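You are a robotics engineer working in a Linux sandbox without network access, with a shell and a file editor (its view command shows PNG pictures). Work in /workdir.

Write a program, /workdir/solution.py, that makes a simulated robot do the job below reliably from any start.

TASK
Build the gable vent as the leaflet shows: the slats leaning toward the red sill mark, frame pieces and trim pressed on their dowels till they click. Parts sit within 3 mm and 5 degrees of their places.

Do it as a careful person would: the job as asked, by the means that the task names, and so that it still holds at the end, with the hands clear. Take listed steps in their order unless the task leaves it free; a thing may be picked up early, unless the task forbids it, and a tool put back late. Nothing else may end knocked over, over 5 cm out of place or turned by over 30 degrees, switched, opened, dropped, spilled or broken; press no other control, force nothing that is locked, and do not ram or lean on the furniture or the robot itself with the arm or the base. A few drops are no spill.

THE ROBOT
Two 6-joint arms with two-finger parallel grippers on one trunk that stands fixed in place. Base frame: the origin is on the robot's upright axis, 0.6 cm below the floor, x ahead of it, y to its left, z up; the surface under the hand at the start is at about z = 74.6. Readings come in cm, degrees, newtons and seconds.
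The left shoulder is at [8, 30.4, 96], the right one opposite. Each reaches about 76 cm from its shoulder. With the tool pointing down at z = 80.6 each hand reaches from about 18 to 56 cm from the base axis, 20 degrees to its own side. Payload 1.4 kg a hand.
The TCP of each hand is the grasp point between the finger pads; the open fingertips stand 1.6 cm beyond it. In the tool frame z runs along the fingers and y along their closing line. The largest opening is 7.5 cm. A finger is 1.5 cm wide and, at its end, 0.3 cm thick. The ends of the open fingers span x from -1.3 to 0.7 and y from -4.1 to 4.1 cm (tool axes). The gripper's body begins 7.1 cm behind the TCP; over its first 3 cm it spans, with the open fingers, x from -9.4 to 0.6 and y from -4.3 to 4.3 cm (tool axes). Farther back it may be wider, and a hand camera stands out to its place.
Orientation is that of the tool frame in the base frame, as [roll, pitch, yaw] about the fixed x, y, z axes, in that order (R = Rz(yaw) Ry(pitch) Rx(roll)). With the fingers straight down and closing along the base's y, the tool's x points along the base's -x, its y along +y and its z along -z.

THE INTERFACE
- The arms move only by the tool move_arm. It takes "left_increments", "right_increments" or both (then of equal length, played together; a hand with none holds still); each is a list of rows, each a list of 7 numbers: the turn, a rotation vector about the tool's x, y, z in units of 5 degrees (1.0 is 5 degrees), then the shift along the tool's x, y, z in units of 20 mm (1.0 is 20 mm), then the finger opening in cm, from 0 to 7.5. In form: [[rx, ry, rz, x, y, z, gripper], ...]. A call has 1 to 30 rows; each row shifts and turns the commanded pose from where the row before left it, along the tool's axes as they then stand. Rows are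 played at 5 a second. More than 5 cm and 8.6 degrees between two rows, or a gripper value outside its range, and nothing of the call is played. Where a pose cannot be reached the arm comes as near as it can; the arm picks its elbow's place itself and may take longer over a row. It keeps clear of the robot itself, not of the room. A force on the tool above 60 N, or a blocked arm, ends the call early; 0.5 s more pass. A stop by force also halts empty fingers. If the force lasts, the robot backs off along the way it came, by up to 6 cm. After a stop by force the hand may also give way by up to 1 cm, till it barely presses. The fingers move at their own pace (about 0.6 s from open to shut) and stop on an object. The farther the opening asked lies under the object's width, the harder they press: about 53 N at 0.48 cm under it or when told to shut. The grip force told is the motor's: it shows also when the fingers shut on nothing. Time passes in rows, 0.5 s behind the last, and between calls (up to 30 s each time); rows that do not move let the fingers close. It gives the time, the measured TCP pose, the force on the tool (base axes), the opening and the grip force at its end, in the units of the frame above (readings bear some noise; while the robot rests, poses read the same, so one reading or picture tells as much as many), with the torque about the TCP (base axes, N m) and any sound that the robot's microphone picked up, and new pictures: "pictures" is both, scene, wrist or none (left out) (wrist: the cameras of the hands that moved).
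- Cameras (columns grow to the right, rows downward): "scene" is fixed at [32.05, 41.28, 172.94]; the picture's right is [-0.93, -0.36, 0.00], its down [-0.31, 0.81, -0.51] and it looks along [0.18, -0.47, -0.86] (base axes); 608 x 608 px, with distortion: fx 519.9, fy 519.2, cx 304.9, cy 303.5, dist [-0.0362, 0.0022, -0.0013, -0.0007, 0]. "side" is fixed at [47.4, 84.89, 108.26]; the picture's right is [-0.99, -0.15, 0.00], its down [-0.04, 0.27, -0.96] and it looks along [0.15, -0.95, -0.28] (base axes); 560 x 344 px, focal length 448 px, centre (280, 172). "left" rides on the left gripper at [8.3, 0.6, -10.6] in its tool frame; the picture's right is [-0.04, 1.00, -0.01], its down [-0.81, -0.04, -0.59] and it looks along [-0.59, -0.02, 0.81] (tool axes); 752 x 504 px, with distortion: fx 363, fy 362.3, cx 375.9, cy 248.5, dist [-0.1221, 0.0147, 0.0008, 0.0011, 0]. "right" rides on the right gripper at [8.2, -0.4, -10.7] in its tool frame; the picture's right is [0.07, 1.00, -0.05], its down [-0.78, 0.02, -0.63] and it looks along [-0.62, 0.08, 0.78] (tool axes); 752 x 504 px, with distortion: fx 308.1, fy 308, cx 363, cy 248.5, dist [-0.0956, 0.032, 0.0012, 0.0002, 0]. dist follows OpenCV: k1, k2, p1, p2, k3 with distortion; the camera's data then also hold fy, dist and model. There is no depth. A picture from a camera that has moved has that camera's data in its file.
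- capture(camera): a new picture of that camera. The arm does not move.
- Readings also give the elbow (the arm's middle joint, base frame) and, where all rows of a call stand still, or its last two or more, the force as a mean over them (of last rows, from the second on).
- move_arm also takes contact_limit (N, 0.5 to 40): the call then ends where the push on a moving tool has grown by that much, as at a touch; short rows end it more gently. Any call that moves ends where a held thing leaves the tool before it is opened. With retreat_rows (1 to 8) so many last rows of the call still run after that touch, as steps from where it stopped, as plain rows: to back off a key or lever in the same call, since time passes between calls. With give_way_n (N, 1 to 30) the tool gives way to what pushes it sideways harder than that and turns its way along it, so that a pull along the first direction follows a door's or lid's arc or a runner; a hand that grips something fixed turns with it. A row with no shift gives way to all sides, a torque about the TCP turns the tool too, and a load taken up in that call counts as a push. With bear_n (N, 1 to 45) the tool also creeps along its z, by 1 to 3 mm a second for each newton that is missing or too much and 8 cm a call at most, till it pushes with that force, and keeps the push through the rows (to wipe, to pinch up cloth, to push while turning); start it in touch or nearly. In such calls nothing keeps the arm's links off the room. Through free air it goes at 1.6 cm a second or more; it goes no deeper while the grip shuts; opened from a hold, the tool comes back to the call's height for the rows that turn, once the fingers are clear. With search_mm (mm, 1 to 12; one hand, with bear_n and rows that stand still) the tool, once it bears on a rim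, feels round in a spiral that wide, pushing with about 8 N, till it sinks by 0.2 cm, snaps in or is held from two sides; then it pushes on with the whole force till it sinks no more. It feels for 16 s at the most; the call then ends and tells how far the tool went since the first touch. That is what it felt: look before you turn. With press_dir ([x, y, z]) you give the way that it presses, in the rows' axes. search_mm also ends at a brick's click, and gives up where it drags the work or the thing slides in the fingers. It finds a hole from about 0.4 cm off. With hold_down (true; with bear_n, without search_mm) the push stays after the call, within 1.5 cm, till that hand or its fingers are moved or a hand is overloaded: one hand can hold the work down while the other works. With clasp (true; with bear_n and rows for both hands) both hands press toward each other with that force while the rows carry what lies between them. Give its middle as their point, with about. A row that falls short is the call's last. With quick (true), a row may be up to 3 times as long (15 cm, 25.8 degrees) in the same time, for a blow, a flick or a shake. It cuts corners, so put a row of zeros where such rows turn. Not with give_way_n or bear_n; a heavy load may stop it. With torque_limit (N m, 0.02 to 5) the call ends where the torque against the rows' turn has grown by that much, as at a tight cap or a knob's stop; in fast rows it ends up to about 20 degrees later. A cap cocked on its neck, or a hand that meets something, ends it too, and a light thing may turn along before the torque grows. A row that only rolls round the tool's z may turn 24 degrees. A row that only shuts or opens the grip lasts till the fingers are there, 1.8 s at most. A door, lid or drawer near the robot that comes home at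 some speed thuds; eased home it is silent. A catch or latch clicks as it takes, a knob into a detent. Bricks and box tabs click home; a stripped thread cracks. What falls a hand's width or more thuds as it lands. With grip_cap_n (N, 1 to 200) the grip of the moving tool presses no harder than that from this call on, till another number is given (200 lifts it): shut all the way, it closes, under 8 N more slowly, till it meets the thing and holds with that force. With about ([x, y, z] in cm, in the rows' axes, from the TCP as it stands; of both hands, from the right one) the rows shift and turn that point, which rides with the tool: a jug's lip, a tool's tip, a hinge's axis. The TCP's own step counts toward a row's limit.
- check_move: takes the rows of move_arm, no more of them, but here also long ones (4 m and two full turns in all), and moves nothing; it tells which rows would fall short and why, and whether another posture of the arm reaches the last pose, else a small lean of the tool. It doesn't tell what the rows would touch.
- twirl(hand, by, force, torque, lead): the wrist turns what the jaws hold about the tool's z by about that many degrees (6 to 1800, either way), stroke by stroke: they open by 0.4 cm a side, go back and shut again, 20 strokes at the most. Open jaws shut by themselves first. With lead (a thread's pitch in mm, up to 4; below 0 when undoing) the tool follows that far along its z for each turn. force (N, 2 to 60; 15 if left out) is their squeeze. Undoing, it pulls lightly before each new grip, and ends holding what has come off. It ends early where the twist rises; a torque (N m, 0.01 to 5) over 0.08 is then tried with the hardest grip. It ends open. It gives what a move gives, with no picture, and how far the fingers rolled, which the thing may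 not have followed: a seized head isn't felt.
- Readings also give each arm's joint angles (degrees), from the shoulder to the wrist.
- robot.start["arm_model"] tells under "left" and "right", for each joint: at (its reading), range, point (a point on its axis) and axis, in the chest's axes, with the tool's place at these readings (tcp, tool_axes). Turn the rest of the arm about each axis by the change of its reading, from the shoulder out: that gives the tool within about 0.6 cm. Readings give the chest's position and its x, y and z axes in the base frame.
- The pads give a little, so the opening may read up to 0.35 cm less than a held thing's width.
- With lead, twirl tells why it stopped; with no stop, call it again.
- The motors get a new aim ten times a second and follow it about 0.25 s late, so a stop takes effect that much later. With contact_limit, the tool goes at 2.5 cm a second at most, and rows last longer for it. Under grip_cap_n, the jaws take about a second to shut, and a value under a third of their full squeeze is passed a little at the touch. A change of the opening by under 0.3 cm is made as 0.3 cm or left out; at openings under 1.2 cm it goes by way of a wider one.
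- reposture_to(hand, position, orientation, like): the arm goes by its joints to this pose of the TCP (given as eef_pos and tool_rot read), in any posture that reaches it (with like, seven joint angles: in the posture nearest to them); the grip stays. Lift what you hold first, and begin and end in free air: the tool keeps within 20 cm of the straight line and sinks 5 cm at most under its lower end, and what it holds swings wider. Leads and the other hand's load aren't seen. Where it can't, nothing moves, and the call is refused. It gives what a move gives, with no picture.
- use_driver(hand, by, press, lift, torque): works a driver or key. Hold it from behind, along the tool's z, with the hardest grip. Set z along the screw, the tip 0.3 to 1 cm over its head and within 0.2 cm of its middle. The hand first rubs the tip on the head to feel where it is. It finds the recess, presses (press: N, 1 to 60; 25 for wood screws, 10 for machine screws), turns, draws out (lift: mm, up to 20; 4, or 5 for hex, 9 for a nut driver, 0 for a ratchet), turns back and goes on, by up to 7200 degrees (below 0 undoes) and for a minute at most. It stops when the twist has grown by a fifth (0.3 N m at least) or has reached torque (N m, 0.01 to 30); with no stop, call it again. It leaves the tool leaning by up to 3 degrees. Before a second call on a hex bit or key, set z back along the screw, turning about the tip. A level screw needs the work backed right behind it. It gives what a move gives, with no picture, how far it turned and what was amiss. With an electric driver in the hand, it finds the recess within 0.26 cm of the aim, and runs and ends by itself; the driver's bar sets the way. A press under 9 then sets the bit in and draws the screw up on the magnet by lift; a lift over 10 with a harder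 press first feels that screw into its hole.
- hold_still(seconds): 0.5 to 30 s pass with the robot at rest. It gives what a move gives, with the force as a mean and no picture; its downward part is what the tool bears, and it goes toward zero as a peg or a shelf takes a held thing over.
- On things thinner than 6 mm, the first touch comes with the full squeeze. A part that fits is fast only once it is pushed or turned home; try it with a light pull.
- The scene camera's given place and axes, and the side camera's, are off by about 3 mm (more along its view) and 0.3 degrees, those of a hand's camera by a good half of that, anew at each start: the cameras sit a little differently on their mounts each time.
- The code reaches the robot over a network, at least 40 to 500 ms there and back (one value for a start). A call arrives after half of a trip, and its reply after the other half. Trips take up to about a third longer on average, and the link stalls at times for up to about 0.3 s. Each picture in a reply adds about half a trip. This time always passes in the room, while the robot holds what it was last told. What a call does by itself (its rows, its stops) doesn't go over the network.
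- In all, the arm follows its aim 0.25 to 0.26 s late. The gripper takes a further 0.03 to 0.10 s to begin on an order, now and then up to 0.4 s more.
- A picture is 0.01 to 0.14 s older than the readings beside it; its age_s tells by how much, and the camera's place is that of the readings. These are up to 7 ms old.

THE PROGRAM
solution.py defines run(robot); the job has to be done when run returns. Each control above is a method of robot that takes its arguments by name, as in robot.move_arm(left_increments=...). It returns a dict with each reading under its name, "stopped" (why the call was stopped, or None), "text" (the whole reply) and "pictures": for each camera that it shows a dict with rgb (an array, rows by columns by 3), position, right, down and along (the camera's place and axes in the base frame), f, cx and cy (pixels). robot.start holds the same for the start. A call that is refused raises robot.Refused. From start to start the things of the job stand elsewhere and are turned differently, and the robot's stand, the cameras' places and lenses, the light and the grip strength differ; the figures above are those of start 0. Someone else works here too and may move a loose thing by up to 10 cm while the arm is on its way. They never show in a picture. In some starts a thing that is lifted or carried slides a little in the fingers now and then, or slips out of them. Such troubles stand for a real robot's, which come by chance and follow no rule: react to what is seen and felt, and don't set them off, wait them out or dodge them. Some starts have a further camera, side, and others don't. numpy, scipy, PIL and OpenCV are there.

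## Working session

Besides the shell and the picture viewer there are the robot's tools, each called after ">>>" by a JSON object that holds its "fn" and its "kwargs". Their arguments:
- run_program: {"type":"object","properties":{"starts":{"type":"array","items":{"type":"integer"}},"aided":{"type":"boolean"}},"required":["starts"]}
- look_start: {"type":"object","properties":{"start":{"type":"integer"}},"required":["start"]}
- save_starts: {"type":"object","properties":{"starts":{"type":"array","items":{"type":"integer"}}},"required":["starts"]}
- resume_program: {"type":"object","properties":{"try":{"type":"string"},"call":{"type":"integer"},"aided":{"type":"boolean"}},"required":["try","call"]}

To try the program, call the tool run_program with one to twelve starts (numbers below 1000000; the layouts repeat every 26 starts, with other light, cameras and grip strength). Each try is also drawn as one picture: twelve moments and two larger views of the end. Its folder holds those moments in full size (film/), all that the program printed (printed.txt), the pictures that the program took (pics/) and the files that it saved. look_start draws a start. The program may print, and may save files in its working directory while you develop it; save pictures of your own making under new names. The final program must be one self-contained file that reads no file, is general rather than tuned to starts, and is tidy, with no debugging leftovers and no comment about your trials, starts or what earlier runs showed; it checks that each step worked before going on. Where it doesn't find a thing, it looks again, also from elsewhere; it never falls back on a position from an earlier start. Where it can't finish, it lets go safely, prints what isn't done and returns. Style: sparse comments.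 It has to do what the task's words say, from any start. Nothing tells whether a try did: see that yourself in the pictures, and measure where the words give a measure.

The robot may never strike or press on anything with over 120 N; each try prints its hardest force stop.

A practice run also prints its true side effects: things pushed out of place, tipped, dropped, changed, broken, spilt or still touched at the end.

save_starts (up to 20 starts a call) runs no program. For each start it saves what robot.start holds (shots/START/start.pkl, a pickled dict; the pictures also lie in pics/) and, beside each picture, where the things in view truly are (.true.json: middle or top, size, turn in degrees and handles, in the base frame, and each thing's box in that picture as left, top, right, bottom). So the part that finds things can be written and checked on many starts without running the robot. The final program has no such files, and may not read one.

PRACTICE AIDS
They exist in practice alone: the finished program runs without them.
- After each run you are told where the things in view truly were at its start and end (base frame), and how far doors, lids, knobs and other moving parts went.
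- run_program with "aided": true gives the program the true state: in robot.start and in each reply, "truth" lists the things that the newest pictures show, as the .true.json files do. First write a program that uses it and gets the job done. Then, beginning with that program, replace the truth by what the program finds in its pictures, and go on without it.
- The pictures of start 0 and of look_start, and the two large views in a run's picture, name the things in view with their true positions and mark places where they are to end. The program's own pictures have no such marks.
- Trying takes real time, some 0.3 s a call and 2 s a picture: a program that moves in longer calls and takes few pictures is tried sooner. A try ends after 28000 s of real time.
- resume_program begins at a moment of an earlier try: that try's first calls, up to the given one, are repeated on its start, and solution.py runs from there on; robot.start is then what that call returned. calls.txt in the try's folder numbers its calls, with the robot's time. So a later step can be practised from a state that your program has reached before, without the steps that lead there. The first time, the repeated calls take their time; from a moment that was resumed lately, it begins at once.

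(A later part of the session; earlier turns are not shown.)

```bash
cd /workdir && cat src/c_vision.py src/d_arm.py
```

```text
# ---------------------------------------------------------------- pictures

OPPONENT = np.array([[0.3, 0.5, 0.2], [1.1, -1.1, 0], [0.45, 0.45, -0.9]], np.float32)


def lookup(image, uv):
    """Bilinear samples of an image at any array of pixel positions."""
    flat = np.asarray(uv, np.float32).reshape(-1, 2)
    padded = np.zeros((len(flat) // 512 * 512 + 512, 2), np.float32)
    padded[:len(flat)] = flat
    out = cv2.remap(image, padded.reshape(-1, 512, 2), None, cv2.INTER_LINEAR, borderMode=cv2.BORDER_REPLICATE)
    return out.reshape(len(padded), -1)[:len(flat)].reshape(np.shape(uv)[:-1] + image.shape[2:])


def likeness(material, rgb):
    """From 0 to 1: how well colours suit a material."""
    r, g, b = np.moveaxis(np.log(rgb + 12), -1, 0)
    red, yellow, glare = r - g, g - b, ramp(rgb[..., 0], 215, 250)
    if material == "green":
        return ramp(red, -0.02, -0.1)
    if material == "cedar":
        return ramp(red, 0.18, 0.3)
    if material == "white":
        return ramp(abs(red), 0.17, 0.11) * ramp(yellow, 0.17, 0.08) * ramp(rgb[..., 1], 35, 70)
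    return ramp(red, -0.1, -0.02) * ramp(red, 0.38, 0.27) * ramp(yellow + 0.05 * glare, 0.02, 0.09)


class View:
    """A picture with its camera; `blocked` marks the pixels that the robot covers."""

    def __init__(self, picture):
        self.rgb = np.ascontiguousarray(picture["rgb"], np.uint8)
        self.size = np.array(self.rgb.shape[1::-1])
        self.focal = np.array([picture["f"], picture.get("fy", picture["f"])])
        self.centre = np.array([picture["cx"], picture["cy"]])
        self.dist = np.array(picture.get("dist", np.zeros(5)), float)
        self.pose = shift(picture["position"])
        self.pose[:3, :3] = Rotation.from_matrix(np.transpose([picture[k] for k in ("right", "down", "along")])).as_matrix()
        self.widest = 1.3 * norm(self.size / 2 / self.focal)
        self.blocked = np.zeros(self.rgb.shape[:2], np.uint8)
        self.smooth = cv2.GaussianBlur(self.rgb.astype(np.float32), (0, 0), 0.7)
        colour = self.smooth @ OPPONENT.T
        self.light = cv2.GaussianBlur(colour[..., 0], (0, 0), 3) + 40
        self.slopes = [cv2.Scharr(colour, cv2.CV_32F, *d, scale=1 / 32) for d in ((1, 0), (0, 1))]
        self.grain = np.percentile(norm(self.slopes[0][::3, ::3]), 35)

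    @property
    def eye(self):
        return self.pose[:3, 3]

    def project(self, points):
        p = (points - self.eye) @ self.pose[:3, :3]
        depth = np.maximum(p[..., 2], 1e-2)
        x, y = p[..., 0] / depth, p[..., 1] / depth
        k1, k2, p1, p2, k3 = self.dist
        near = x * x + y * y < self.widest ** 2
        r = np.where(near, x * x + y * y, self.widest ** 2)
        gain = 1 + r * (k1 + r * (k2 + r * k3))
        u = x * gain + near * (2 * p1 * x * y + p2 * (r + 2 * x * x))
        v = y * gain + near * (2 * p2 * x * y + p1 * (r + 2 * y * y))
        return np.clip(np.stack([u, v], -1) * self.focal + self.centre, -4000, 4000)

    def free(self, uv, border=3):
        inside = ((uv > border) & (uv < self.size - 1 - border)).all(-1)
        px = np.clip(np.rint(uv).astype(int), 0, self.size - 1)
        return inside & (self.blocked[px[..., 1], px[..., 0]] == 0)

    def sees(self, points, things):
        seen = self.free(self.project(points))
        for thing in things if seen.any() else ():
            back = inv(thing.pose)
            eye, index = apply(back, self.eye), np.flatnonzero(seen)
            rays = apply(back, points[index]) - eye
            near = norm(np.cross(unit(rays), eye)) < norm(thing.shape.half)
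            index, rays = index[near], rays[near] + 1e-9
            for centre, half in thing.shape.boxes:
                a, b = (centre - half + 0.012 - eye) / rays, (centre + half - 0.012 - eye) / rays
                enter, leave = np.minimum(a, b).max(1), np.maximum(a, b).min(1)
                seen[index[(enter < leave) & (enter < 1) & (leave > 0)]] = False
        return seen

    def likeness(self, material, uv):
        return likeness(material, lookup(self.smooth, uv))


def outline(view, thing, others, spacing):
    """Visible edge samples: place, picture normal, weight, half length in pixels, which sides show the thing."""
    shape, R = thing.shape, thing.pose[:3, :3]
    points = apply(thing.pose, shape.points)
    uv = view.project(points)
    run = view.project(points + shape.steps @ R.T) - uv
    share = np.minimum(norm(run) * np.maximum(shape.weights, 1) / spacing, 1) * view.free(uv)
    index = np.flatnonzero(np.diff(np.floor(np.r_[0, np.cumsum(share)] + 0.5)))
    index = index[view.sees(points[index], [thing, *others])]
    points, uv, run = points[index], uv[index], run[index]
    normal = unit(run[:, ::-1] * (1, -1))
    inward = np.einsum("nfk,nk->nf", view.project(points[:, None] + shape.faces[index] @ R.T * 0.5) - uv[:, None], normal)
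    sides = np.stack([(inward < -0.8).any(1), (inward > 0.8).any(1)], 1)
    reach = np.minimum(shape.room[index] * norm(run) / norm(shape.steps[index]) * 0.7, 4)
    found = [(points, normal, np.minimum(shape.weights[index], 1), reach, sides, index)]
    for k, foot in enumerate(shape.dowels):
        rings = apply(thing.pose, foot + shape.dowel_rings)
        across = 2 * shape.dowel_rings[0, 0, 0] * view.focal[0] / norm(rings[0, 0] - view.eye)
        if across < 5 or not view.sees(rings.mean(1)[1:], [thing, *others]).all():
            continue
        flat = view.project(rings)
        up = np.radians(heading(flat[2].mean(0) - flat[0].mean(0)))
        a = up + np.radians([90, 270, 90, 270, 0, 180, 45, 135, 225, 315][:10 if across > 12 else 6])
        normal = np.c_[np.cos(a), np.sin(a)]
        best = (flat.reshape(-1, 2) @ normal.T).argmax(0)
        points = rings.reshape(-1, 3)[best]
        k4 = best[:4] % rings.shape[1]
        points[:4] = rings[0, k4] + (rings[1, k4] - rings[0, k4]) * np.array([0.3, 0.3, 0.7, 0.7])[:, None]
        keep = view.sees(points, [thing, *others])
        n = keep.sum()
        found.append((points[keep], normal[keep], np.ones(n), np.full(n, across / 10), np.zeros((n, 2), bool),
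                      -1 - (k * 72 + best[keep])))
    return [np.concatenate(column) for column in zip(*found)]


class Edges:
    """The picture's edges near a model's outline: per sample, a few offsets along the normal with their strengths."""

    def __init__(self, views, things, others, pivot, root, spacing, widest):
        rows = []
        for view, thing in itertools.product(views, things):
            rest = [t for t in (*things, *others) if t is not thing]
            points, normal, weight, reach, sides, index = outline(view, thing, rest, spacing)
            if not len(points):
                continue
            uv = view.project(points)
            slope = np.einsum("nak,nk->na", view.project(points[:, None] + 0.01 * np.eye(3)) - uv[:, None], normal) * 100
            arm = points - pivot
            jacobian = np.c_[np.radians(np.cross(arm, slope)), slope, (arm * slope).sum(1)]
            span = int(np.clip(2.5 * np.percentile(norm(jacobian[:, :len(root)] @ root), 90) + 3, 4, widest))
            offset, strength = self.search(view, thing.shape.material, uv, normal, reach, sides, span)
            rows.append((jacobian, weight, offset, strength, points, index, slope))
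        self.count = sum(len(r[0]) for r in rows)
        if self.count:
            self.jacobian, self.weight, self.offset, self.strength, self.points, self.index, self.slope = map(np.concatenate, zip(*rows))

    @staticmethod
    def search(view, material, uv, normal, reach, sides, span, keep=7):
        tangent = normal[:, ::-1] * (1, -1)
        steps = np.arange(-span - 1, span + 2)
        spots = uv[:, None] + steps[:, None] * normal[:, None]
        taps = spots + (np.linspace(-1, 1, 3)[:, None, None] * reach[:, None] * tangent)[:, :, None]
        gx, gy = (lookup(g, taps).mean(0) for g in view.slopes)
        across, along = (norm(gx * d[:, 0, None, None] + gy * d[:, 1, None, None]) for d in (normal, tangent))
        before, here, after = across[:, :-2], across[:, 1:-1], across[:, 2:]
        clear = np.maximum(here - 1.2 * along[:, 1:-1] - 0.6 * view.grain, 0) * ((here > before) & (here >= after))
        clear = clear / (clear + 0.012 * lookup(view.light, spots[:, 1:-1]))
        offset = steps[1:-1] + np.clip(0.5 * (after - before) / np.maximum(2 * here - before - after, 1e-6), -0.5, 0.5)
        for side, k in zip(sides.T, (-2, 2)):
            like = view.likeness(material, spots[side, 1:-1] + k * normal[side, None])
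            clear[side] *= 0.15 + 0.85 * like
        best = np.argsort(-clear, 1)[:, :keep]
        return np.take_along_axis(offset, best, 1), np.take_along_axis(clear, best, 1)

    def match(self, moved, blur):
        return self.strength * np.exp(-0.5 * ((self.offset - moved[:, None]) / blur) ** 2)

    def score(self, moved, blur):
        return self.weight @ self.match(moved, blur).max(1)

    def explore(self, J, home, count):
        """Good starting points among many random draws from the prior."""
        draws = np.random.default_rng(0).normal(size=(count, J.shape[1])) * np.linspace(0.3, 1.4, count)[:, None] + home
        blur = np.clip(np.median(norm(J)) / 3, 1.2, 4)
        steps = np.arange(-45, 46)
        table = (self.strength[:, :, None] * np.exp(-0.5 * ((self.offset[:, :, None] - steps) / blur) ** 2)).max(1)
        cells = np.clip(np.rint(draws @ J.T).astype(int) + 45, 0, 90)
        scores = table[np.arange(len(J)), cells] @ self.weight - ((draws - home) ** 2).sum(1) / 2
        return draws[np.argsort(-scores)[:8]], blur

    def descend(self, J, home, u, blurs):
        for blur in blurs:
            match = self.match(J @ u, blur)
            total = match.sum(1)
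            aim = (match * self.offset).sum(1) / (total + 1e-9)
            w = self.weight * total / (total + 0.15) / max(blur, 0.8) ** 2
            u = np.linalg.solve((J.T * w) @ J + np.eye(len(u)), (J.T * w) @ aim + home)
        return self.score(J @ u, 1.0) - ((u - home) ** 2).sum() / 2, u, w, aim


class Fit:
    """Moves things as one body, within the prior `root`, till their outlines meet the pictures' edges.

    quality is the share of the outline that is met; info and pull are the normal equations for a further twist
    and change of size."""

    def __init__(self, views, things, others, root, pivot=None, spacing=7, draws=1500, rounds=3, fine=False):
        pivot = things[0].middle if pivot is None else pivot
        others = [t for t in others if t not in things]
        u = np.zeros(root.shape[1])
        self.motion, self.quality, self.count = np.eye(4), 0.0, 0
        for k in range(fine, fine + rounds):
            moved = [t.at(self.motion @ t.pose) for t in things]
            edges = Edges(views, moved, others, apply(self.motion, pivot), root, spacing * (1 if k else 1.5),
                          (40, 7, 4)[min(k, 2)])
            if edges.count < 8:
                self.quality = 0.0
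                break
            J = edges.jacobian[:, :len(root)] @ root
            starts, blurs = [0 * u], [2, 1.5, 1, 0.8, 0.7] if k < 2 else [0.8, 0.7, 0.6]
            if k == 0 and draws:
                more, blur = edges.explore(J, -u, draws)
                starts, blurs = starts + list(more), np.geomspace(1.5 * blur, 1, 8)
            _, step, w, aim = max((edges.descend(J, -u, start, blurs) for start in starts), key=lambda r: r[0])
            u = u + step
            self.motion = twist(root @ u, pivot)
            self.count = edges.weight.sum()
            self.quality = edges.score(J @ step, 1.0) / self.count
            self.info, self.pull = (edges.jacobian.T * w) @ edges.jacobian, (edges.jacobian.T * w) @ (aim - J @ step)
        self.change = root @ u
        self.pose = self.motion @ things[0].pose


# ---------------------------------------------------------------- what is believed


class Belief:
    """One Gaussian over all that is uncertain. Each owner keeps its own mean and takes corrections to it."""

    def __init__(self, size=180):
        self.cov, self.owners, self.spare = np.zeros((size, size)), [], np.eye(size)

    def enrol(self, root, correct):
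        rows, self.spare = self.spare[:len(root)], self.spare[len(root):]
        self.owners.append((rows, correct))
        self.renew(rows, root)
        return rows

    def renew(self, rows, root, keep=0.0):
        fade = 1 + (keep - 1) * rows.sum(0)
        self.cov = self.cov * np.outer(fade, fade) + rows.T @ root @ root.T @ rows

    def root(self, J):
        values, vectors = np.linalg.eigh(J @ self.cov @ J.T)
        return vectors * np.sqrt(np.maximum(values, 0))

    def surprise(self, H, z):
        return np.sqrt(z @ np.linalg.solve(H @ self.cov @ H.T + np.eye(len(z)), z))

    def learn(self, measures):
        """Each measure is a function that gives a Jacobian and a residual, both scaled to unit noise."""
        total = np.zeros(len(self.cov))
        for _ in range(2):
            H, z = map(np.concatenate, zip(*(measure() for measure in measures)))
            gain = np.linalg.solve(H @ self.cov @ H.T + np.eye(len(z)), H @ self.cov).T
            step = gain @ (z + H @ total) - total
            total += step
            for rows, correct in self.owners:
                correct(rows @ step)
        self.cov = self.cov - gain @ H @ self.cov
        self.cov = (self.cov + self.cov.T) / 2


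class Placed:
    """Something whose pose is believed. It rides on its parent, if it has one."""

    def __init__(self, belief):
        self.belief, self.parent, self.local = belief, None, None
        self.rows = belief.enrol(np.zeros((6, 6)), self.correct)

    def correct(self, step):
        if self.local is not None:
            self.local = self.local @ twist(step)

    @property
    def pose(self):
        return self.parent.pose @ self.local if self.parent else self.local

    def jacobian(self, pivot):
        own = carry(self.pose, pivot) @ self.rows
        return own + self.parent.jacobian(pivot) if self.parent else own

    def put(self, pose, degrees, cm, parent=None, axes=None):
        self.parent, self.local = parent, inv(parent.pose) @ pose if parent else pose
        self.doubt(degrees, cm, axes, keep=0)

    def doubt(self, degrees, cm, axes=None, keep=1):
        relative = np.eye(4) if axes is None else inv(self.pose) @ axes
        self.belief.renew(self.rows, carry(relative, np.zeros(3)) @ spread(degrees, cm), keep)


class Body(Placed, Thing):
    def __init__(self, belief, kind, shapes):
        super().__init__(belief)
        self.kind, self.shapes = kind, shapes

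    @property
    def shape(self):
        return self.shapes[self.kind]


# ---------------------------------------------------------------- one arm

# A finger's sections: tool z, tool x of its back edge, thickness.
FINGER = np.array([(1.6, -0.5, 0.3), (-0.6, -2.6, 0.7), (-1.8, -3.8, 1.1), (-3.2, -5.2, 1.8), (-4.5, -7.0, 2.6),
                   (-5.3, -9.4, 2.9), (-7.1, -9.4, 2.9)])
FINGER_FRONT, TIP, WIDEST = 0.68, 1.6, 7.5
PALM = grid((-9.4, FINGER_FRONT), (-5, 5), (-9.2, -6.4))
# Balls round the gripper's motor, the camera and its boom: tool x, y, z and radius.
HAND_BALLS = np.array([(-4.4, 0, -11, 3.6), (-4.4, 0, -14, 3.6), (-4.4, 0, -17, 4.0), (8.8, 0, -11.6, 1.5),
                       (6.5, 0, -11.6, 0.9), (4.5, 0, -11.6, 0.9), (2.5, 0, -11.6, 0.9), (0.5, 0, -11.6, 0.9)])
LIMBS = [(1, grid([0], [0], (9, 15, 21, 26.4))), (2, grid((2, 7, 12, 17, 21, 24.5), [0], [6])),
         (3, np.array([(0, 0, -5), (5, 0, -7.4)]))]
LIMB_RADIUS = 4.5
FRICTION = np.array([0.24, 0.78, 0.4, 0.41, 0.49, 0.4])
LEAST_STEP = np.array([0.04, 0.05, 0.07, 0.1, 0.1, 0.12])
STIFFNESS = np.array([1.3, 1.3, 1.3, 0.26, 0.2, 0.2])
WANDER = np.array([0.13, 0.09, 0.11, 0.18, 0.18, 0.18])


def read_pose(reply, side):
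    T = shift(reply[side + "_eef_pos"])
    T[:3, :3] = Rotation.from_euler("xyz", reply[side + "_tool_rot"], degrees=True).as_matrix()
    return T


def hand_hulls(width):
    hulls = [PALM]
    for k, pair in itertools.product((-1, 1), zip(FINGER, FINGER[1:])):
        hulls.append(np.vstack([grid((back, FINGER_FRONT), (k * width / 2, k * (width / 2 + thick)), [z])
                                for z, back, thick in pair]))
    return hulls


def hand_skin():
    """Balls over the shut hand: x, y, z, radius, and the way along y that each goes as the hand opens."""
    balls = [(*ball, 0) for ball in HAND_BALLS]
    balls += [(x, y, -7.4, 1.3, 0) for x, y in grid(np.linspace(-8.8, 0, 5), np.linspace(-4.2, 4.2, 5))]
    for z in (1.6, 1.0, 0.3, -0.6, -1.8, -3.2, -4.5, -5.4):
        back, thick = (np.interp(-z, -FINGER[:, 0], FINGER[:, k]) for k in (1, 2))
        for x, y, k in grid(np.linspace(back, FINGER_FRONT, 3 if z > 0 else 5), (0, thick), (-1, 1)):
            balls.append((x, k * y, z, 0, k))
    return np.array(balls)


HAND_SKIN = hand_skin()


def hand_points(tool, width):
    return apply(tool, HAND_SKIN[:, :3] + np.multiply.outer(width, HAND_SKIN[:, 4:] * Y) / 2)


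class Arm:
    """Readings and aim of one arm, and how its true pose differs from the one that is read."""

    def __init__(self, belief, side, start):
        self.belief, self.side, self.held = belief, side, None
        self.q = self.aim = self.visited = inverse(side, read_pose(start, side))
        self.width, self.opening, self.droop = start[side + "_width"], WIDEST, np.zeros(6)
        self.home = forward(side, self.q)[:3, 3]
        # Rows: joint offsets, twist of the base, sag per N m, backlash, what varies from posture to posture.
        self.errors = np.zeros((5, 6))
        self.errors[2:4] = (0, 0.05, 0.06, 0.21, 0.31, 0), (0, -0.08, -0.26, 0.11, 0.16, 0)
        root = np.diag(np.ravel([(0.3, 0.3, 0.3, 1.9, 1.6, 2.6), (0.65, 0.65, 0.45, 0.28, 0.28, 0.28),
                                 (0, 0.02, 0.03, 0.1, 0.1, 0.1), (0, 0.15, 0.13, 0.13, 0.1, 0.1), WANDER]))
        root[9:12, :6] = -screws(side, self.q, self.home)[3:] @ root[:6, :6]
        self.rows = belief.enrol(root, self.correct)
        self.correct(np.zeros(30))
        self.lens, self.camera = View(start["pictures"][side]), Placed(belief)
        self.camera.put(self.pose @ inv(read_pose(start, side)) @ self.lens.pose, 0.12, 0.15, self)
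        block(self.lens, [apply(read_pose(start, side), hull) for hull in hand_hulls(WIDEST)], 8)
        self.rest = np.array([20.0 * SIDE[side], -35, 20, -45, 0, 0])

    def correct(self, step):
        self.errors += step.reshape(5, 6)
        self.base = twist(self.errors[1], self.home)
        self.pose = self.tool(self.visited)

    def visit(self, q):
        """Pictures are from now on taken as made in this posture."""
        keep = np.exp(-norm(q - self.visited) / 25 - 0.005)
        self.belief.renew(self.rows[24:], np.diag(WANDER) * np.sqrt(1 - keep ** 2), keep)
        self.visited = q
        self.correct(np.r_[np.zeros(24), (keep - 1) * self.errors[4]])

    def offsets(self, q):
        load = own_load(self.side, q)
        return self.errors[0] + self.errors[2] * load + self.errors[3] * np.tanh(load / 0.1) + self.errors[4]

    def tool(self, q):
        return self.base @ forward(self.side, q + self.offsets(q))

    def solve(self, tool):
        q = true = inverse(self.side, inv(self.base) @ tool)
        for _ in range(3):
            q = true - self.offsets(q)
        return q

    def solve_roughly(self, tool):
        return inverse(self.side, inv(self.base) @ tool) - self.errors[0]

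    def jacobian(self, pivot):
        load = own_load(self.side, self.visited)
        joints = screws(self.side, self.visited + self.errors[0], apply(inv(self.base), pivot))
        parts = [joints, carry(shift(self.home), pivot), joints * load, joints * np.tanh(load / 0.1), joints]
        return np.hstack(parts) @ self.rows

    def limbs(self, q):
        """Centres of the balls round the upper arm, the forearm and the wrist."""
        joints = links(self.side, q + self.errors[0])
        return np.concatenate([apply(self.base @ joints[k], centres) for k, centres in LIMBS], -2)

    def hulls(self):
        ball = unit(np.vstack([CORNERS, np.eye(3), -np.eye(3)])) * 1.12
        return ([apply(self.pose, hull) for hull in hand_hulls(self.width)]
                + [apply(self.pose, b[:3] + b[3] * ball) for b in HAND_BALLS]
                + [centre + LIMB_RADIUS * ball for centre in self.limbs(self.q)])

    def give(self, q, force, point):
        """How far beyond q the joints are to be aimed for the hand to exert a force at a point."""
        return np.degrees(force @ screws(self.side, q, point)[..., 3:, :]) / 100 / STIFFNESS

    def weight(self, q):
        if not self.held:
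            return 0
        newtons = 0.0045 * 8 * self.held.shape.boxes[:, 1].prod(1).sum()
        return self.give(q, newtons * Z, (forward(self.side, q) @ self.held.local)[..., :3, 3])

    def lead(self, path):
        """The aims that take the joints along a path in spite of friction and load."""
        steps = np.diff([self.q, *path], axis=0)
        moving = abs(steps).sum(0) > LEAST_STEP
        return path + self.droop + self.weight(path) + FRICTION * np.sign(steps) * moving


def block(view, hulls, margin):
    for hull in hulls:
        if ((hull - view.eye) @ view.pose[:3, 2]).min() > 1:
            shape = cv2.convexHull(view.project(hull).astype(np.int32))
            cv2.fillConvexPoly(view.blocked, shape, 1)
            cv2.polylines(view.blocked, [shape], True, 1, 2 * margin)
```

```bash
cd /workdir && cat src/e_world.py src/h_motion.py
```

```text
# ---------------------------------------------------------------- the work table as it is believed to be

PLATFORM = np.array([[(0, 0, 82.5), (14, 45, 6.5)]])
SIGHTING_FLOOR = np.diag([0.05, 0.05, 0.05, 0.012, 0.012, 0.012, 0.001]) ** 2


class Sighting:
    """What one picture tells about one body's pose relative to the camera."""

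    def __init__(self, world, view, body, fit):
        self.world, self.view, self.body, self.size = world, view, body, world.size
        self.quality, self.count, self.relative = fit.quality, fit.count, inv(view.pose) @ fit.pose
        axes = np.eye(7)
        axes[:6, :6] = spread(1, 1, fit.pose)
        trust = min(2.0, 60 / fit.count)
        info, pull = trust * axes.T @ fit.info @ axes, trust * axes.T @ fit.pull
        soften = np.linalg.inv(np.eye(7) + info @ SIGHTING_FLOOR)
        values, vectors = np.linalg.eigh(soften @ info)
        values = np.sqrt(np.maximum(values, 1e-6))
        self.scale, self.residual = (vectors * values).T, vectors.T @ soften @ pull / values

    def __call__(self):
        camera, pose = self.view.camera, self.body.pose
        J = spread(1, 1, pose).T @ (self.body.jacobian(pose[:3, 3]) - camera.jacobian(pose[:3, 3]))
        off = np.r_[between(np.eye(4), inv(pose) @ camera.pose @ self.relative), self.size - self.world.size]
        return self.scale @ np.vstack([J, self.world.rows[0]]), self.residual + self.scale @ off


class World:
    def __init__(self, start):
        self.belief, self.size, self.table, self.shapes = Belief(), 1.02, 74.3, {}
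        self.rows = self.belief.enrol(np.diag([0.04, 1.0]), self.correct)
        self.correct(np.zeros(2))
        self.arms = {side: Arm(self.belief, side, start) for side in SIDE}
        self.overhead = Placed(self.belief)
        self.overhead.put(View(start["pictures"]["scene"]).pose, 0.3, (0.3, 0.3, 0.6))
        self.bodies = [Body(self.belief, kind, self.shapes) for kind, count in KIT.items() for _ in range(count)]
        self.edge = None
        self.frame, self.boards, self.parts = self.bodies[0], self.bodies[1:3], self.bodies[3:]

    def correct(self, step):
        self.size, self.table = self.size + step[0], self.table + step[1]
        self.shapes.update({kind: shape.scaled(self.size) for kind, shape in SHAPES.items()})

    def known(self, *but):
        return [body for body in self.bodies if body.local is not None and body not in but]

    def other(self, arm):
        return self.arms[OTHER[arm.side]]

    def seat_pose(self, seat):
        return self.frame.pose @ seat.local(self.size)

    def inland(self, points):
        """How far points lie behind the table's near edge."""
        return points[..., :2] @ self.edge[:2] - self.edge[2]

    def lay_flat(self, body):
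        """Takes in that a body lies on the table."""
        def measure():
            J, up = body.jacobian(body.middle), body.pose[:3, 2]
            half = body.shape.half[2]
            H = np.array([J[0], J[1], J[5] - self.rows[1] - half * self.rows[0]])
            z = np.array([np.degrees(up[1]), -np.degrees(up[0]), self.table + half - body.middle[2]])
            return H / 0.02, z / 0.02
        self.belief.learn([measure])

    def view(self, name, picture):
        view = View(picture)
        view.arm = self.arms.get(name)
        view.camera = view.arm.camera if view.arm else self.overhead
        view.pose, view.q = view.camera.pose, view.arm and view.arm.q
        for arm in self.arms.values():
            block(view, arm.hulls(), 5 if arm is view.arm else 2)
        return view

    def looseness(self, body, anchor):
        root = self.belief.root(body.jacobian(body.middle) - anchor.jacobian(body.middle))
        return np.radians(np.linalg.norm(root[:3])) * 3 + np.linalg.norm(root[3:])

    def study(self, view):
        """Matches the bodies to a picture, group by rigid group, and corrects the belief by what is met."""
        if view.arm:
            view.arm.visit(view.q)
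        view.pose, view.met = view.camera.pose, {}
        still = {body: body.at(body.pose) for body in self.known()}
        shown = {body: outline(view, thing, [t for t in still.values() if t is not thing], 7)[2].sum()
                 for body, thing in still.items()}
        waiting = sorted((body for body in still if shown[body] >= 12), key=shown.get, reverse=True)
        while waiting:
            groups = [[b for b in waiting if self.looseness(b, anchor) < 0.3] for anchor in waiting[:4]]
            group = max(groups, key=lambda bodies: sum(map(shown.get, bodies)))
            waiting = [body for body in waiting if body not in group]
            sightings = self.sight(view, group)
            if sightings:
                self.belief.learn(sightings)
            view.pose = view.camera.pose
        return view

    def sight(self, view, group):
        pivot = np.mean([body.middle for body in group], 0)
        root = self.belief.root(group[0].jacobian(pivot) - view.camera.jacobian(pivot))
        things, others = [b.at(b.pose) for b in group], [b.at(b.pose) for b in self.known(*group)]
        for widen in (1.3, 4):
            whole = Fit([view], things, others, np.hstack([root, spread(0.1, 0.04)]) * widen, pivot,
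                        draws=int(np.clip(1500 * np.linalg.norm(root[:3]) * widen, 300, 9000)))
            if whole.quality > 0.36:
                break
        else:
            view.met.update({body: (whole.quality, whole.count / len(group)) for body in group})
            return []
        things, sightings = [t.at(whole.motion @ t.pose) for t in things], []
        for body, thing in zip(group, things):
            fit = Fit([view], [thing], things + others, spread(0.4, 0.08), draws=0, rounds=1, fine=True)
            view.met[body] = fit.quality, fit.count
            if fit.quality > 0.33 and fit.count >= 12:
                sighting = Sighting(self, view, body, fit)
                if self.belief.surprise(*sighting()) < 9:
                    sightings.append(sighting)
        return sightings

    def clearance(self, points, radii, things):
        """For each cloud of balls, its gap to the table or the robot's platform, then to each thing; 3 cm at most."""
        radii = np.broadcast_to(radii, points.shape[:-1])
        gaps = np.full((len(points), len(things) + 1), 3.0)
        floor, close = np.minimum(points[..., 2] - self.table - radii, 3), points[..., 0] < 24
        floor[close] = np.minimum(floor[close], box_distance(points[close], PLATFORM) - radii[close] - 1.5)
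        gaps[:, 0] = floor.min(1)
        low, high = (points - radii[..., None]).min(1) - 3, (points + radii[..., None]).max(1) + 3
        for k, thing in enumerate(things, 1):
            pose, solids = thing.pose, thing.shape.solids
            corners = apply(pose, (solids[:, None, 0] + CORNERS * solids[:, None, 1]).reshape(-1, 3))
            clouds = np.flatnonzero(((low < corners.max(0)) & (high > corners.min(0))).all(1))
            i, j = np.nonzero(points[clouds, :, 2] - radii[clouds] < corners[:, 2].max() + 3)
            i = clouds[i]
            local = apply(inv(pose), points[i, j])
            near = (abs(local) - (abs(solids[:, 0]) + solids[:, 1]).max(0)).max(1) - radii[i, j] < 3
            np.minimum.at(gaps[:, k], i[near], box_distance(local[near], solids) - radii[i, j][near])
        return gaps

    def hand_clearance(self, tools, width, things):
        return self.clearance(hand_points(tools, width), HAND_SKIN[:, 3], things)


# ---------------------------------------------------------------- moving and looking


class Mishap(Exception):
    """A step didn't go as planned."""


class Rig:
    def __init__(self, robot):
        self.robot, self.world = robot, World(robot.start)
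        self.planner, self.arms = Planner(self.world), self.world.arms
        self.reply, self.sounds = robot.start, ""

    def take(self, reply):
        self.reply = reply
        self.sounds += " ".join(str(value) for key, value in reply.items() if "sound" in key or "heard" in key)
        for side, arm in self.arms.items():
            arm.q, arm.width = inverse(side, read_pose(reply, side)), reply[side + "_width"]
            arm.visit(arm.q)

    def play(self, arm, aims, rest=1, **options):
        """Sends the arm's aim through these postures, one row each unless a step is too long for that."""
        aims = [arm.aim, *aims]
        aims = np.vstack([arm.aim, *(joint_steps(arm.side, a, b, 4.8, 8.4) for a, b in zip(aims, aims[1:])),
                          *[aims[-1]] * rest])
        poses = forward(arm.side, aims)
        steps = between(np.eye(4), inv(poses[:-1]) @ poses[1:]) / (5, 5, 5, 2, 2, 2)
        rows = np.c_[steps.round(7), np.full(len(steps), arm.opening)].tolist()
        for k in range(0, len(rows), 30):
            self.take(self.robot.move_arm(**{arm.side + "_increments": rows[k:k + 30]}, **options))
            arm.aim = aims[:k + 31][-1]
            trouble = self.reply["stopped"] or next((v for k, v in self.reply.items() if "out of reach" in k), None)
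            if trouble:
                arm.aim, arm.droop = arm.q, np.zeros(6)
                raise Mishap(f"the {arm.side} arm was stopped: {trouble}")

    def follow(self, arm, path, rest=1):
        """Moves through free air, and learns from where the joints come to rest."""
        path = np.array(path)
        aims, expected = arm.lead(path), arm.q
        for centre in aims - arm.droop - arm.weight(path):
            expected = np.clip(expected, centre - FRICTION, centre + FRICTION)
        self.play(arm, aims, rest)
        arm.droop = np.clip(arm.droop + 0.5 * np.clip(expected - arm.q, -2, 2), -4, 4)

    def travel(self, arm, goal):
        width = arm.width if arm.held else max(arm.width, arm.opening)
        stops, safe = self.planner.route(arm, goal, width)
        other = self.world.other(arm)
        if not safe and not other.held and abs(other.q - other.rest).max() > 5:
            self.go_through(other, self.planner.route(other, other.rest, other.width)[0])
            stops, safe = self.planner.route(arm, goal, width)
        if not safe:
            raise Mishap(f"no free way for the {arm.side} arm")
        self.go_through(arm, stops)

    def go_through(self, arm, stops):
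        path = []
        for a, b in zip([arm.q, *stops], stops):
            if abs(b - a).max() > 0.3 or b is stops[-1]:
                near = b + (a - b) * min(0.5, 2.5 / (abs(b - a).max() + 1e-9))
                path += [*joint_steps(arm.side, a, near, 3.2, 7), (near + b) / 2, b]
        self.follow(arm, path)

    def glide(self, arm, tool, cm=1.0, rest=1):
        path = arm.solve(line(arm.pose, tool, cm, 4))
        if slack(path).min() < min(-1, slack(arm.q) - 1):
            raise Mishap(f"out of the {arm.side} arm's reach")
        self.follow(arm, path, rest)

    def settle(self, arm, tool, tolerance, points=((0, 0, TIP),), loose=np.zeros(3), tries=6):
        """Corrects till the points, in tool axes, are where they should be; along `loose` it matters less."""
        for left in range(tries, -1, -1):
            off = apply(arm.pose, points) - apply(tool, points)
            error = norm(off - 0.6 * np.outer(off @ loose, loose)).max()
            if error < tolerance or not left:
                return error
            self.glide(arm, tool)

    def grip(self, arm, opening):
        arm.opening = float(np.clip(opening, 0, WIDEST))
        self.play(arm, [], 2)

    def look(self, *cameras):
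        self.take(self.robot.hold_still(seconds=0.5))
        views = [self.world.view(name, self.robot.capture(camera=name)["pictures"][name]) for name in cameras]
        for view in views:
            self.world.study(view)
        return views

    def park(self, *arms):
        for arm in arms or self.arms.values():
            if abs(arm.q - arm.rest).max() > 5:
                self.travel(arm, arm.rest)

    def watch(self, arm, points, normals, seen=0):
        other = self.world.other(arm)
        q, seen = self.planner.viewpoint(arm, points, normals, rough_arm(other, other.q, other.width), seen)
        if q is not None:
            arm.opening = WIDEST
            self.travel(arm, q)
        return seen
```

```bash
cd /workdir && cat src/g_plan.py
```

```text
# ---------------------------------------------------------------- planning

NO = 40.0  # a cost from here on means that it can't be done
RANDOM = np.random.default_rng(0)
# A grasp's figures: which way round, place along the part, tilt, depth, gap beside the part, skew in yaw and in roll.
WAY, ALONG, TILT, DEPTH, GAP, YAW, ROLL = range(7)
FINGER_BALLS = [(0, 1.1, 0.65), (0, 0, 0.7), (-1.3, 0, 0.7), (-0.2, -1.5, 0.9), (-1.5, -1.5, 0.9), (-2.8, -1.5, 0.9),
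                (-0.6, -3.3, 1.3), (-2.4, -3.3, 1.3), (-4.2, -3.3, 1.3), (-1.1, -5.5, 1.8), (-4.3, -5.5, 1.8),
                (-7.5, -5.5, 1.8)]
ROUGH_HAND = np.array([(x, k * (r - 0.45), z, r, k) for x, z, r in FINGER_BALLS for k in (-1, 1)]
                      + [(x, y, -7.8, 2.3, 0) for x, y in grid((-7.8, -4.4, -1), (-3.4, 0, 3.4))]
                      + [(*ball, 0) for ball in HAND_BALLS])
ROUGH_RADII = np.r_[ROUGH_HAND[:, 3], np.full(sum(len(c) for _, c in LIMBS), LIMB_RADIUS)]


def search(cheap, dear, low, high, count=3000, share=250, rounds=3, first=None, fixed=0):
    """Random search in a box. `dear` is only added for the samples that `cheap` ranks best. Best come first."""
    low, high = np.array(low, float), np.array(high, float)
    x = RANDOM.uniform(low, high, (count, len(low)))
    x = first(x) if first else x
    found, costs = x[:0], np.zeros(0)
    for k in range(rounds + 1):
        cost = cheap(x)
        best = np.argsort(cost + RANDOM.uniform(0, 6 if k == 0 else 20, len(x)))[:share]
        found, costs = np.vstack([found, x[best]]), np.r_[costs, cost[best] + dear(x[best])]
        order = np.argsort(costs)
        found, costs = found[order], costs[order]
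        x = np.repeat(found[:20], share // 12, 0)
        steps = RANDOM.normal(size=x.shape) * (high - low) * 0.12 / 2 ** k * (RANDOM.random(x.shape) < 0.6)
        x[:, fixed:] = np.clip(x + steps, low, high)[:, fixed:]
    return found, costs


def shortage(value, least, weight):
    """A cost that grows as a margin shrinks, and forbids what is under the least."""
    return np.where(value > least, weight / np.maximum(value, least), NO + weight / least + 2 * (least - value) / weight)


def strain(q):
    return shortage(slack(q), 2, 8) + (q[..., 4] / 70) ** 4


def crowding(gaps, weight=0.3):
    return (shortage(gaps, 0.06, weight) - weight / 3).sum(-1)


def rough_hand(tools, width):
    return apply(tools, ROUGH_HAND[:, :3] + np.multiply.outer(width, ROUGH_HAND[:, 4:] * Y) / 2)


def rough_arm(arm, q, width):
    return np.concatenate([rough_hand(arm.base @ forward(arm.side, q + arm.errors[0]), width), arm.limbs(q)], -2)


def ball_gap(a, b):
    square = (a * a).sum(-1)[..., None] + (b * b).sum(-1)[..., None, :] - 2 * a @ np.swapaxes(b, -1, -2)
    return (np.sqrt(np.maximum(square, 0)) - ROUGH_RADII[:a.shape[-2], None] - ROUGH_RADII[:b.shape[-2]]).min((-1, -2))


class Handle:
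    """A bar to be gripped across its x from the side of its z; `pose` places it in its part."""

    def __init__(self, pose, half, weight=1.0):
        self.pose, self.half, self.weight = pose, half, weight

    @classmethod
    def facing(cls, part, direction):
        pose = max(turn("y", (0, 90, 180, 270)), key=lambda T: T[:3, 2] @ direction)
        return cls(pose, abs(pose[:3, :3].T @ part.shape.half), part.shape.half.prod() / 30)

    def bounds(self, skew):
        high = np.array([1, self.half[1] - 1.2, 68, min(2 * self.half[2] - 0.1, 3.4), 1.3, 42 * skew, 30 * skew])
        low = -high
        low[[DEPTH, GAP]] = 0.35, 0.3
        return low, high

    def tools(self, x, skew=1):
        return (self.pose @ shift(x[:, [ALONG]] * Y + (self.half[2] - x[:, [DEPTH]]) * Z) @ turn("z", skew * x[:, YAW])
                @ turn("y", skew * x[:, ROLL]) @ turn("x", x[:, TILT]) @ turn("z", np.where(x[:, WAY] > 0, 90, -90))
                @ DOWN @ shift(-TIP * Z))

    def opening(self, x):
        yaw, roll = np.radians(abs(x[:, [YAW, ROLL]])).T
        return 2 * (self.half[0] / np.cos(yaw) + (0.8 + x[:, DEPTH]) * np.tan(yaw) + x[:, DEPTH] * np.sin(roll) + x[:, GAP])

    def insecurity(self, x):
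        bite = x[:, DEPTH] - self.half[0] * np.radians(abs(x[:, ROLL]))
        skew = abs(x[:, YAW]) / 9 + abs(x[:, ROLL]) / 5 * max(self.half[0], 1)
        return (shortage(bite, 0.3, 1.5) * (1 + self.weight * (x[:, ALONG] / 4) ** 2) + skew + (x[:, TILT] / 60) ** 2
                + NO * (self.opening(x) > WIDEST))


def mostly_straight(x):
    x[:, [YAW, ROLL]] *= RANDOM.random((len(x), 2)) < 0.45
    return x


def varied(x, costs, count):
    """The best grasp of each sort."""
    sorts = np.c_[x[:, WAY] > 0, np.rint(x[:, ALONG] / 1.2), np.rint(x[:, TILT] / 18)]
    index = np.sort(np.unique(sorts, axis=0, return_index=True)[1])
    return index[costs[index] < NO][:count]


class Grasp:
    def __init__(self, arm, handle, x, cost):
        self.arm, self.cost, self.width, self.up = arm, cost, 2 * handle.half[0], handle.pose[:3, 2]
        self.tool, self.squared = handle.tools(x[None])[0], handle.tools(x[None], 0)[0]
        self.opening, self.depth = min(handle.opening(x[None])[0], WIDEST), x[DEPTH] / np.cos(np.radians(x[TILT]))


class Planner:
    def __init__(self, world):
        self.world = world

    def picks(self, arm, part, handle, more_cheap=lambda x: 0, more_dear=lambda x: 0, skew=1):
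        pose, things = part.pose, self.world.known()

        def cheap(x):
            tools = pose @ handle.tools(x)
            reach = np.maximum(*(strain(arm.solve_roughly(tools @ shift(-back * Z))) for back in (0, 5)))
            return handle.insecurity(x) + reach + more_cheap(x)

        def dear(x):
            return crowding(self.world.hand_clearance(pose @ handle.tools(x), handle.opening(x), things)) + more_dear(x)

        return search(cheap, dear, *handle.bounds(skew), count=6000, first=mostly_straight)

    def seatings(self, arm, part, seat, grips):
        """For grips in the part's axes: the cost of reaching the seat the better way round, and the part's pose there."""
        poses = self.world.seat_pose(seat) @ part.shape.flips[:2]
        tools = poses[:, None] @ grips
        cost = np.maximum(*(strain(arm.solve_roughly(shift(up * poses[0, :3, 2]) @ tools)) for up in (-1.5, 7)))
        pad = apply(grips, [[0, 0, 0.6]])[:, 0]
        tilt = np.degrees(np.arccos(np.clip(-grips[:, 2, 2], -1, 1)))
        awkward = (tilt / 35) ** 2 + (pad[:, 1] / part.shape.half[1] * 4) ** 2 + NO * (abs(grips[:, 0, 1]) < 0.98)
        return cost.min(0) + awkward, cost.argmin(0)

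    def room_at_seat(self, part, seat, grips, flips):
        """The cost of the hand's room at the seat, and how far above it a slat is better let go."""
        heights = np.array((0, 0.7, 1.4) if part.kind == "slat" else (0,))
        tools = [self.world.seat_pose(seat) @ shift(up * Z) @ part.shape.flips[flips] @ grips for up in heights]
        width, things = 2 * part.shape.half[0] + 0.7, self.world.known(part)
        cost = np.array([crowding(self.world.hand_clearance(t, width, things)) for t in tools]) + heights[:, None]
        return cost.min(0), heights[cost.argmin(0)]

    def seating_cost(self, arm, part, seat, handle):
        def cheap(x):
            return self.seatings(arm, part, seat, handle.tools(x, 0))[0]

        def dear(x):
            grips = handle.tools(x, 0)
            return self.room_at_seat(part, seat, grips, self.seatings(arm, part, seat, grips)[1])[0]
        return cheap, dear

    def first_grasp(self, part, seat):
        """The best way to take a part up, be it carried straight to its seat or handed over."""
        handle, options = Handle.facing(part, part.pose[2, :3]), []
        arms = [a for a in self.world.arms.values() if norm((part.middle - shoulder(a.side))[:2]) < 66 + part.shape.half[1]]
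        for arm in arms if handle.pose[2, 2] > 0.9 else ():
            x, costs = self.picks(arm, part, handle, *self.seating_cost(arm, part, seat, handle))
            options.append(Grasp(arm, handle, x[0], costs[0]))
        for arm in arms if min([o.cost for o in options], default=NO) > 13 else ():
            x, costs = self.picks(arm, part, handle)
            index = varied(x, costs, 50)
            if len(index):
                k, _, taking = self.handover(arm, part, seat, handle.tools(x[index], 0), 2 * handle.half[0], costs[index])
                options.append(Grasp(arm, handle, x[index[k]], min(taking.cost + 2, costs[index[k]] / 4 + 0.7 * NO)))
        return min(options, key=lambda o: o.cost, default=None)

    def handover(self, giver, part, seat, grips, width, grip_costs):
        """Which of the giver's grips, the part's pose between the hands, and the other hand's grasp."""
        world, taker, handle = self.world, self.world.other(giver), Handle.facing(part, Z)
        reach, room = self.seating_cost(taker, part, seat, handle)
        low, high = handle.bounds(0)
        low[GAP] = high[GAP] = 1.0
        x, costs = search(lambda x: handle.insecurity(x) + np.minimum(reach(x), 15), room, low, high, share=500, rounds=0)
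        index = varied(x, np.minimum(costs, NO - 1), 70)
        x, costs, takes = x[index], costs[index], handle.tools(x[index])
        hands = rough_hand(takes, handle.opening(x))
        pairs = np.array([shortage(ball_gap(hand, hands), 0.9, 4) for hand in rough_hand(grips, width)])
        pairs += np.add.outer(grip_costs, costs)
        first, second = np.unravel_index(np.argsort(pairs, axis=None)[:120], pairs.shape)
        wrists = [apply(T, [[-4.4, 0, -22]])[:, 0] for T in (grips[first], takes[second])]
        left = unit(wrists[0] - wrists[1]) * SIDE[giver.side]
        ahead = unit(np.cross(left, wrists[0] + wrists[1]))
        level = shift(0 * left)
        level[:, :3, :3] = np.stack([ahead, left, np.cross(ahead, left)], 1)

        def unpack(y):
            k = y[:, 0].astype(int)
            poses = shift(y[:, 1:4]) @ turn("z", y[:, 4]) @ turn("x", y[:, 5]) @ turn("y", y[:, 6]) @ level[k]
            return k, poses, giver.solve_roughly(poses @ grips[first[k]]), taker.solve_roughly(poses @ takes[second[k]])

        def cheap(y):
            k, poses, giving, taking = unpack(y)
            backed = [arm.solve_roughly(poses @ grip @ shift(-6 * Z))
                      for arm, grip in ((giver, grips[first[k]]), (taker, takes[second[k]]))]
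            return (pairs[first[k], second[k]] + sum(map(strain, (giving, taking, *backed))) + (y[:, 3] - world.table) / 15)

        def dear(y):
            _, poses, giving, taking = unpack(y)
            arms, things = [rough_arm(giver, giving, width), rough_arm(taker, taking, 5)], world.known(part)
            gaps = [world.clearance(balls, ROUGH_RADII + 1.5, things) for balls in arms]
            gaps.append(world.clearance(apply(poses, part.shape.hull), 1.5, things))
            return sum(crowding(g.min(1, keepdims=True), 1) for g in gaps) + shortage(ball_gap(*arms), 0.8, 1)

        y, cost = search(cheap, dear, (0, 26, -16, world.table + 8, -45, -45, -100),
                         (len(first) - 1e-6, 52, 16, world.table + 28, 45, 45, 25), count=8000, share=150, fixed=1)
        (k,), (pose,) = unpack(y[:1])[:2]
        return first[k], pose, Grasp(taker, handle, x[second[k]], cost[0])

    def side_room(self, part, poses, height=0):
        """How far a level part's outline stays from everything that reaches above this height."""
        points = np.vstack([apply(b.pose, b.shape.hull) for b in self.world.known(part) if b.parent is None])
        points = points[points[:, 2] > self.world.table + height - 1]
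        points = points[np.unique(np.rint(points[:, :2] / 0.8), axis=0, return_index=True)[1]]
        out = abs(apply(inv(poses), points)[..., :2]) - part.shape.half[:2]
        return out.max(-1).min(-1, initial=4)

    def spot_cost(self, poses, steps):
        """How hard it is to reach the seats with the frame at these poses."""
        world, total = self.world, 0
        x = np.zeros((18, 7))
        x[:, [WAY, TILT, DEPTH]] = grid((-1, 1), range(-48, 49, 12), [1])
        for seats in steps:
            for seat in (seats[0], seats[-1]):
                parts = [p for p in world.known() if p.kind == seat.kind]
                grips = seat.local(world.size) @ Handle(np.eye(4), world.shapes[seat.kind].half).tools(x)
                costs = []
                for arm in world.arms.values():
                    far_side = sum(p.middle[1] * SIDE[arm.side] for p in parts) < 0
                    costs.append((strain(arm.solve_roughly(poses[:, None] @ grips)) + (x[:, TILT] / 35) ** 2).min(1) + 3 * far_side)
                total = total + np.min(costs, 0) * len(seats) / 4
        return total

    def spots(self, steps):
        world = self.world

        def unpack(x):
            return shift(np.c_[x[:, :2], np.full(len(x), world.table + world.frame.shape.half[2])]) @ turn("z", x[:, 2])

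        def cheap(x):
            poses = unpack(x)
            on_table = world.inland(apply(poses, world.frame.shape.dowels)).min(1)
            return shortage(self.side_room(world.frame, poses), 0.5, 3) + shortage(on_table, 1.5, 3) + abs(x[:, 0] - 42) / 10

        x, costs = search(cheap, lambda x: self.spot_cost(unpack(x), steps), (34, -22, -270), (62, 22, 90), 12000, 400, 2)
        return unpack(x), costs

    def frame_move(self, steps):
        """A grasp on the frame and its way to a better spot, if there is one."""
        world, frame = self.world, self.world.frame
        spots, costs = self.spots(steps)
        now = self.spot_cost(frame.pose[None], steps)[0] + 3
        sorts = np.rint(np.c_[spots[:, :2, 3] / 2, heading(spots[:, :2, 0]) / 8])
        index = np.sort(np.unique(sorts, axis=0, return_index=True)[1])
        index = index[costs[index] < now - 2.5][:200]
        spots, costs, options = spots[index], costs[index], []
        for k, arm in itertools.product(range(1, 5), world.arms.values()) if len(index) else ():
            (centre, half), crosswise = frame.shape.boxes[k], k % 2 == 0
            handle = Handle(shift(centre) @ turn("z", 90 * crosswise), half[[1, 0, 2]] if crosswise else half, 3)
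            x, grasp_costs = self.picks(arm, frame, handle, skew=0)
            for i in varied(x, grasp_costs, 25):
                grasp = Grasp(arm, handle, x[i], grasp_costs[i])
                total = costs + grasp.cost / 2 + strain(arm.solve_roughly(spots @ grasp.tool))
                options += [(total[j], grasp, spots[j]) for j in np.argsort(total)[:12] if total[j] - costs[j] < NO]
        best = np.inf, None, None
        for cost, grasp, spot in sorted(options, key=lambda o: o[0])[:300]:
            for height in (1.0, 2.5, 8.0):
                if cost + height / 2 < best[0]:
                    way = self.frame_way(grasp, spot, height)
                    best = best if way is None else (cost + height / 2, grasp, way)
        return best[1:]

    def frame_way(self, grasp, spot, height):
        frame, share = self.world.frame, np.linspace(0, 1, 16)
        short = wrap(heading(spot[:2, 0]) - heading(frame.pose[:2, 0]))
        for angle, power in itertools.product((short, short - 360 * np.sign(short)), (1, 0.4, 2.5)):
            places = frame.middle + share[:, None] * (spot[:3, 3] - frame.middle) + height * Z
            way = shift(places) @ turn("z", heading(frame.pose[:2, 0]) + angle * share ** power)
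            if slack(grasp.arm.solve_roughly(way @ grasp.tool)).min() < 2:
                continue
            room = self.side_room(frame, way, height)
            hand = self.world.hand_clearance(way @ grasp.tool, grasp.opening, self.world.known(frame))
            if room.min() > min(room[0] - 0.2, room[-1] - 0.2, 1.5) and hand.min() > 0.8:
                return way
        return None

    def path_gaps(self, arm, q, width):
        """Along postures: the least gap to the surroundings, and to the other arm."""
        world, other = self.world, self.world.other(arm)
        things = [body for body in world.known() if body is not arm.held and (not arm.held or body.parent is not arm.held)]
        balls, others = rough_arm(arm, q, width), rough_arm(other, other.q, other.width)
        gaps, between_arms = world.clearance(balls, ROUGH_RADII, things).min(1), ball_gap(balls, others)
        if arm.held:
            poses = arm.tool(q) @ arm.held.local
            gaps = np.minimum(gaps, world.clearance(apply(poses, arm.held.shape.hull), 0, things).min(1))
            load = box_distance(apply(inv(poses), others), arm.held.shape.boxes) - ROUGH_RADII
            between_arms = np.minimum(between_arms, load.min(1))
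        return gaps, between_arms

    def route(self, arm, goal, width):
        """Postures to pass on the way to a goal, and whether that way is safe."""
        ends = np.array([arm.q, goal])
        tools = arm.tool(ends)
        end_gaps = np.minimum(*self.path_gaps(arm, ends, width))

        def danger(stops):
            q = np.vstack([joint_steps(arm.side, a, b, 2.0, 7.0) for a, b in zip([arm.q, *stops], stops)])
            from_ends = norm(rough_hand(arm.tool(q), 0)[:, None] - rough_hand(tools, 0)).max(-1)
            wanted = np.minimum((end_gaps - 0.3 + 0.12 * from_ends).min(1), 2.5)
            return (wanted - np.minimum(*self.path_gaps(arm, q, width))).max()

        count = 400
        steps = RANDOM.uniform((-6, -5, -1), (4, 5, 14), (count, 2, 3)) * RANDOM.choice((0, 0.5, 1), (count, 2, 1))
        vias = arm.solve(shift(steps) @ tools @ shift(-norm(steps)[..., None] * RANDOM.random((count, 2, 1)) * Z))
        high = (arm.q + goal) / 2 + RANDOM.uniform((-15, -40, -15, -25, -20, -20), (15, 0, 15, 15, 20, 20), (count, 6))
        ways = [[a, *([m] if k % 2 else []), b, goal] for k, ((a, b), m) in enumerate(zip(vias, high))]
        ways = [way for way in ways if slack(np.array(way)).min() > min(1, slack(ends).min() - 0.5)]
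        ways.sort(key=lambda way: norm(np.diff([arm.q, *way], axis=0) * (1, 1, 1, 0.5, 0.5, 0.3)).sum())
        best = np.inf, [goal]
        for way in [[goal]] + ways[::4]:
            best = min(best, (danger(way), way), key=lambda pair: pair[0])
            if best[0] <= 0:
                break
        return best[1], best[0] < 0.3

    def viewpoint(self, arm, points, normals, others, seen=0):
        """A posture from which the hand's camera best adds to what is `seen` of points with these normals."""
        world, lens, middle = self.world, arm.lens, points.mean(0)
        lens.pose, things = np.eye(4), world.known(arm.held)
        upward = np.degrees(np.arctan(0.2 * lens.size[1] / lens.focal[1]))

        def unpack(x):
            eyes = shift(middle) @ turn("z", x[:, 0]) @ turn("y", 90 + x[:, 1]) @ shift(-x[:, [2]] * Z)
            cameras = eyes @ turn("z", x[:, 3]) @ turn("x", x[:, 4] - upward) @ turn("y", x[:, 5])
            return cameras, arm.solve_roughly(cameras @ inv(arm.camera.local))

        def sharpness(cameras, hidden=False):
            rays = cameras[:, None, :3, 3] - points
            gain = lens.free(lens.project(apply(inv(cameras), points)), 15) * 25 / np.maximum(norm(rays), 17)
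            gain = gain * np.maximum((unit(rays) * normals).sum(-1), 0) ** 2
            if hidden:
                offsets = others - points[:, None]
                along = np.clip(np.einsum("pbk,npk->npb", offsets, unit(rays)), 0, norm(rays)[..., None])
                gain = gain * ((offsets ** 2).sum(-1) - along ** 2 > ROUGH_RADII ** 2).all(-1)
            return np.maximum(gain, seen)

        def blindness(gain):
            return 30 * (1 - np.sqrt(gain).mean(1))

        def cheap(x):
            cameras, q = unpack(x)
            cost = strain(q) + 30 + abs(q - arm.q).max(1) / 120
            cost[cost < 45] += blindness(sharpness(cameras[cost < 45])) - 30
            return cost

        def dear(x):
            cameras, q = unpack(x)
            balls = rough_arm(arm, q, WIDEST)
            return (blindness(sharpness(cameras, True)) - blindness(sharpness(cameras)) + shortage(ball_gap(balls, others), 4, 8)
                    + crowding(world.clearance(balls, ROUGH_RADII + 2.5, things).min(1, keepdims=True))
                    + shortage((balls[..., 2] - ROUGH_RADII).min(1) - world.table - 8, 0.1, 0.3))

        x, costs = search(cheap, dear, (-180, 15, 15, -180, -12, -25), (180, 90, 48, 180, 12, 25), count=9000, share=100)
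        cameras, q = unpack(x[:1])
        return (q[0], sharpness(cameras, True)[0]) if costs[0] < NO else (None, seen)


def joint_steps(side, a, b, cm, degrees):
    """Postures from a to b, so close that the tool moves no more than this between two."""
    count = 1
    while True:
        q = np.linspace(a, b, count + 1)
        poses = forward(side, q)
        far, turned = apart(poses[:-1], poses[1:])
        excess = max(far.max() / cm, turned.max() / degrees, abs(b - a).max() / count / degrees / 1.3)
        if excess <= 1:
            return q[1:]
        count = int(count * excess) + 1
```

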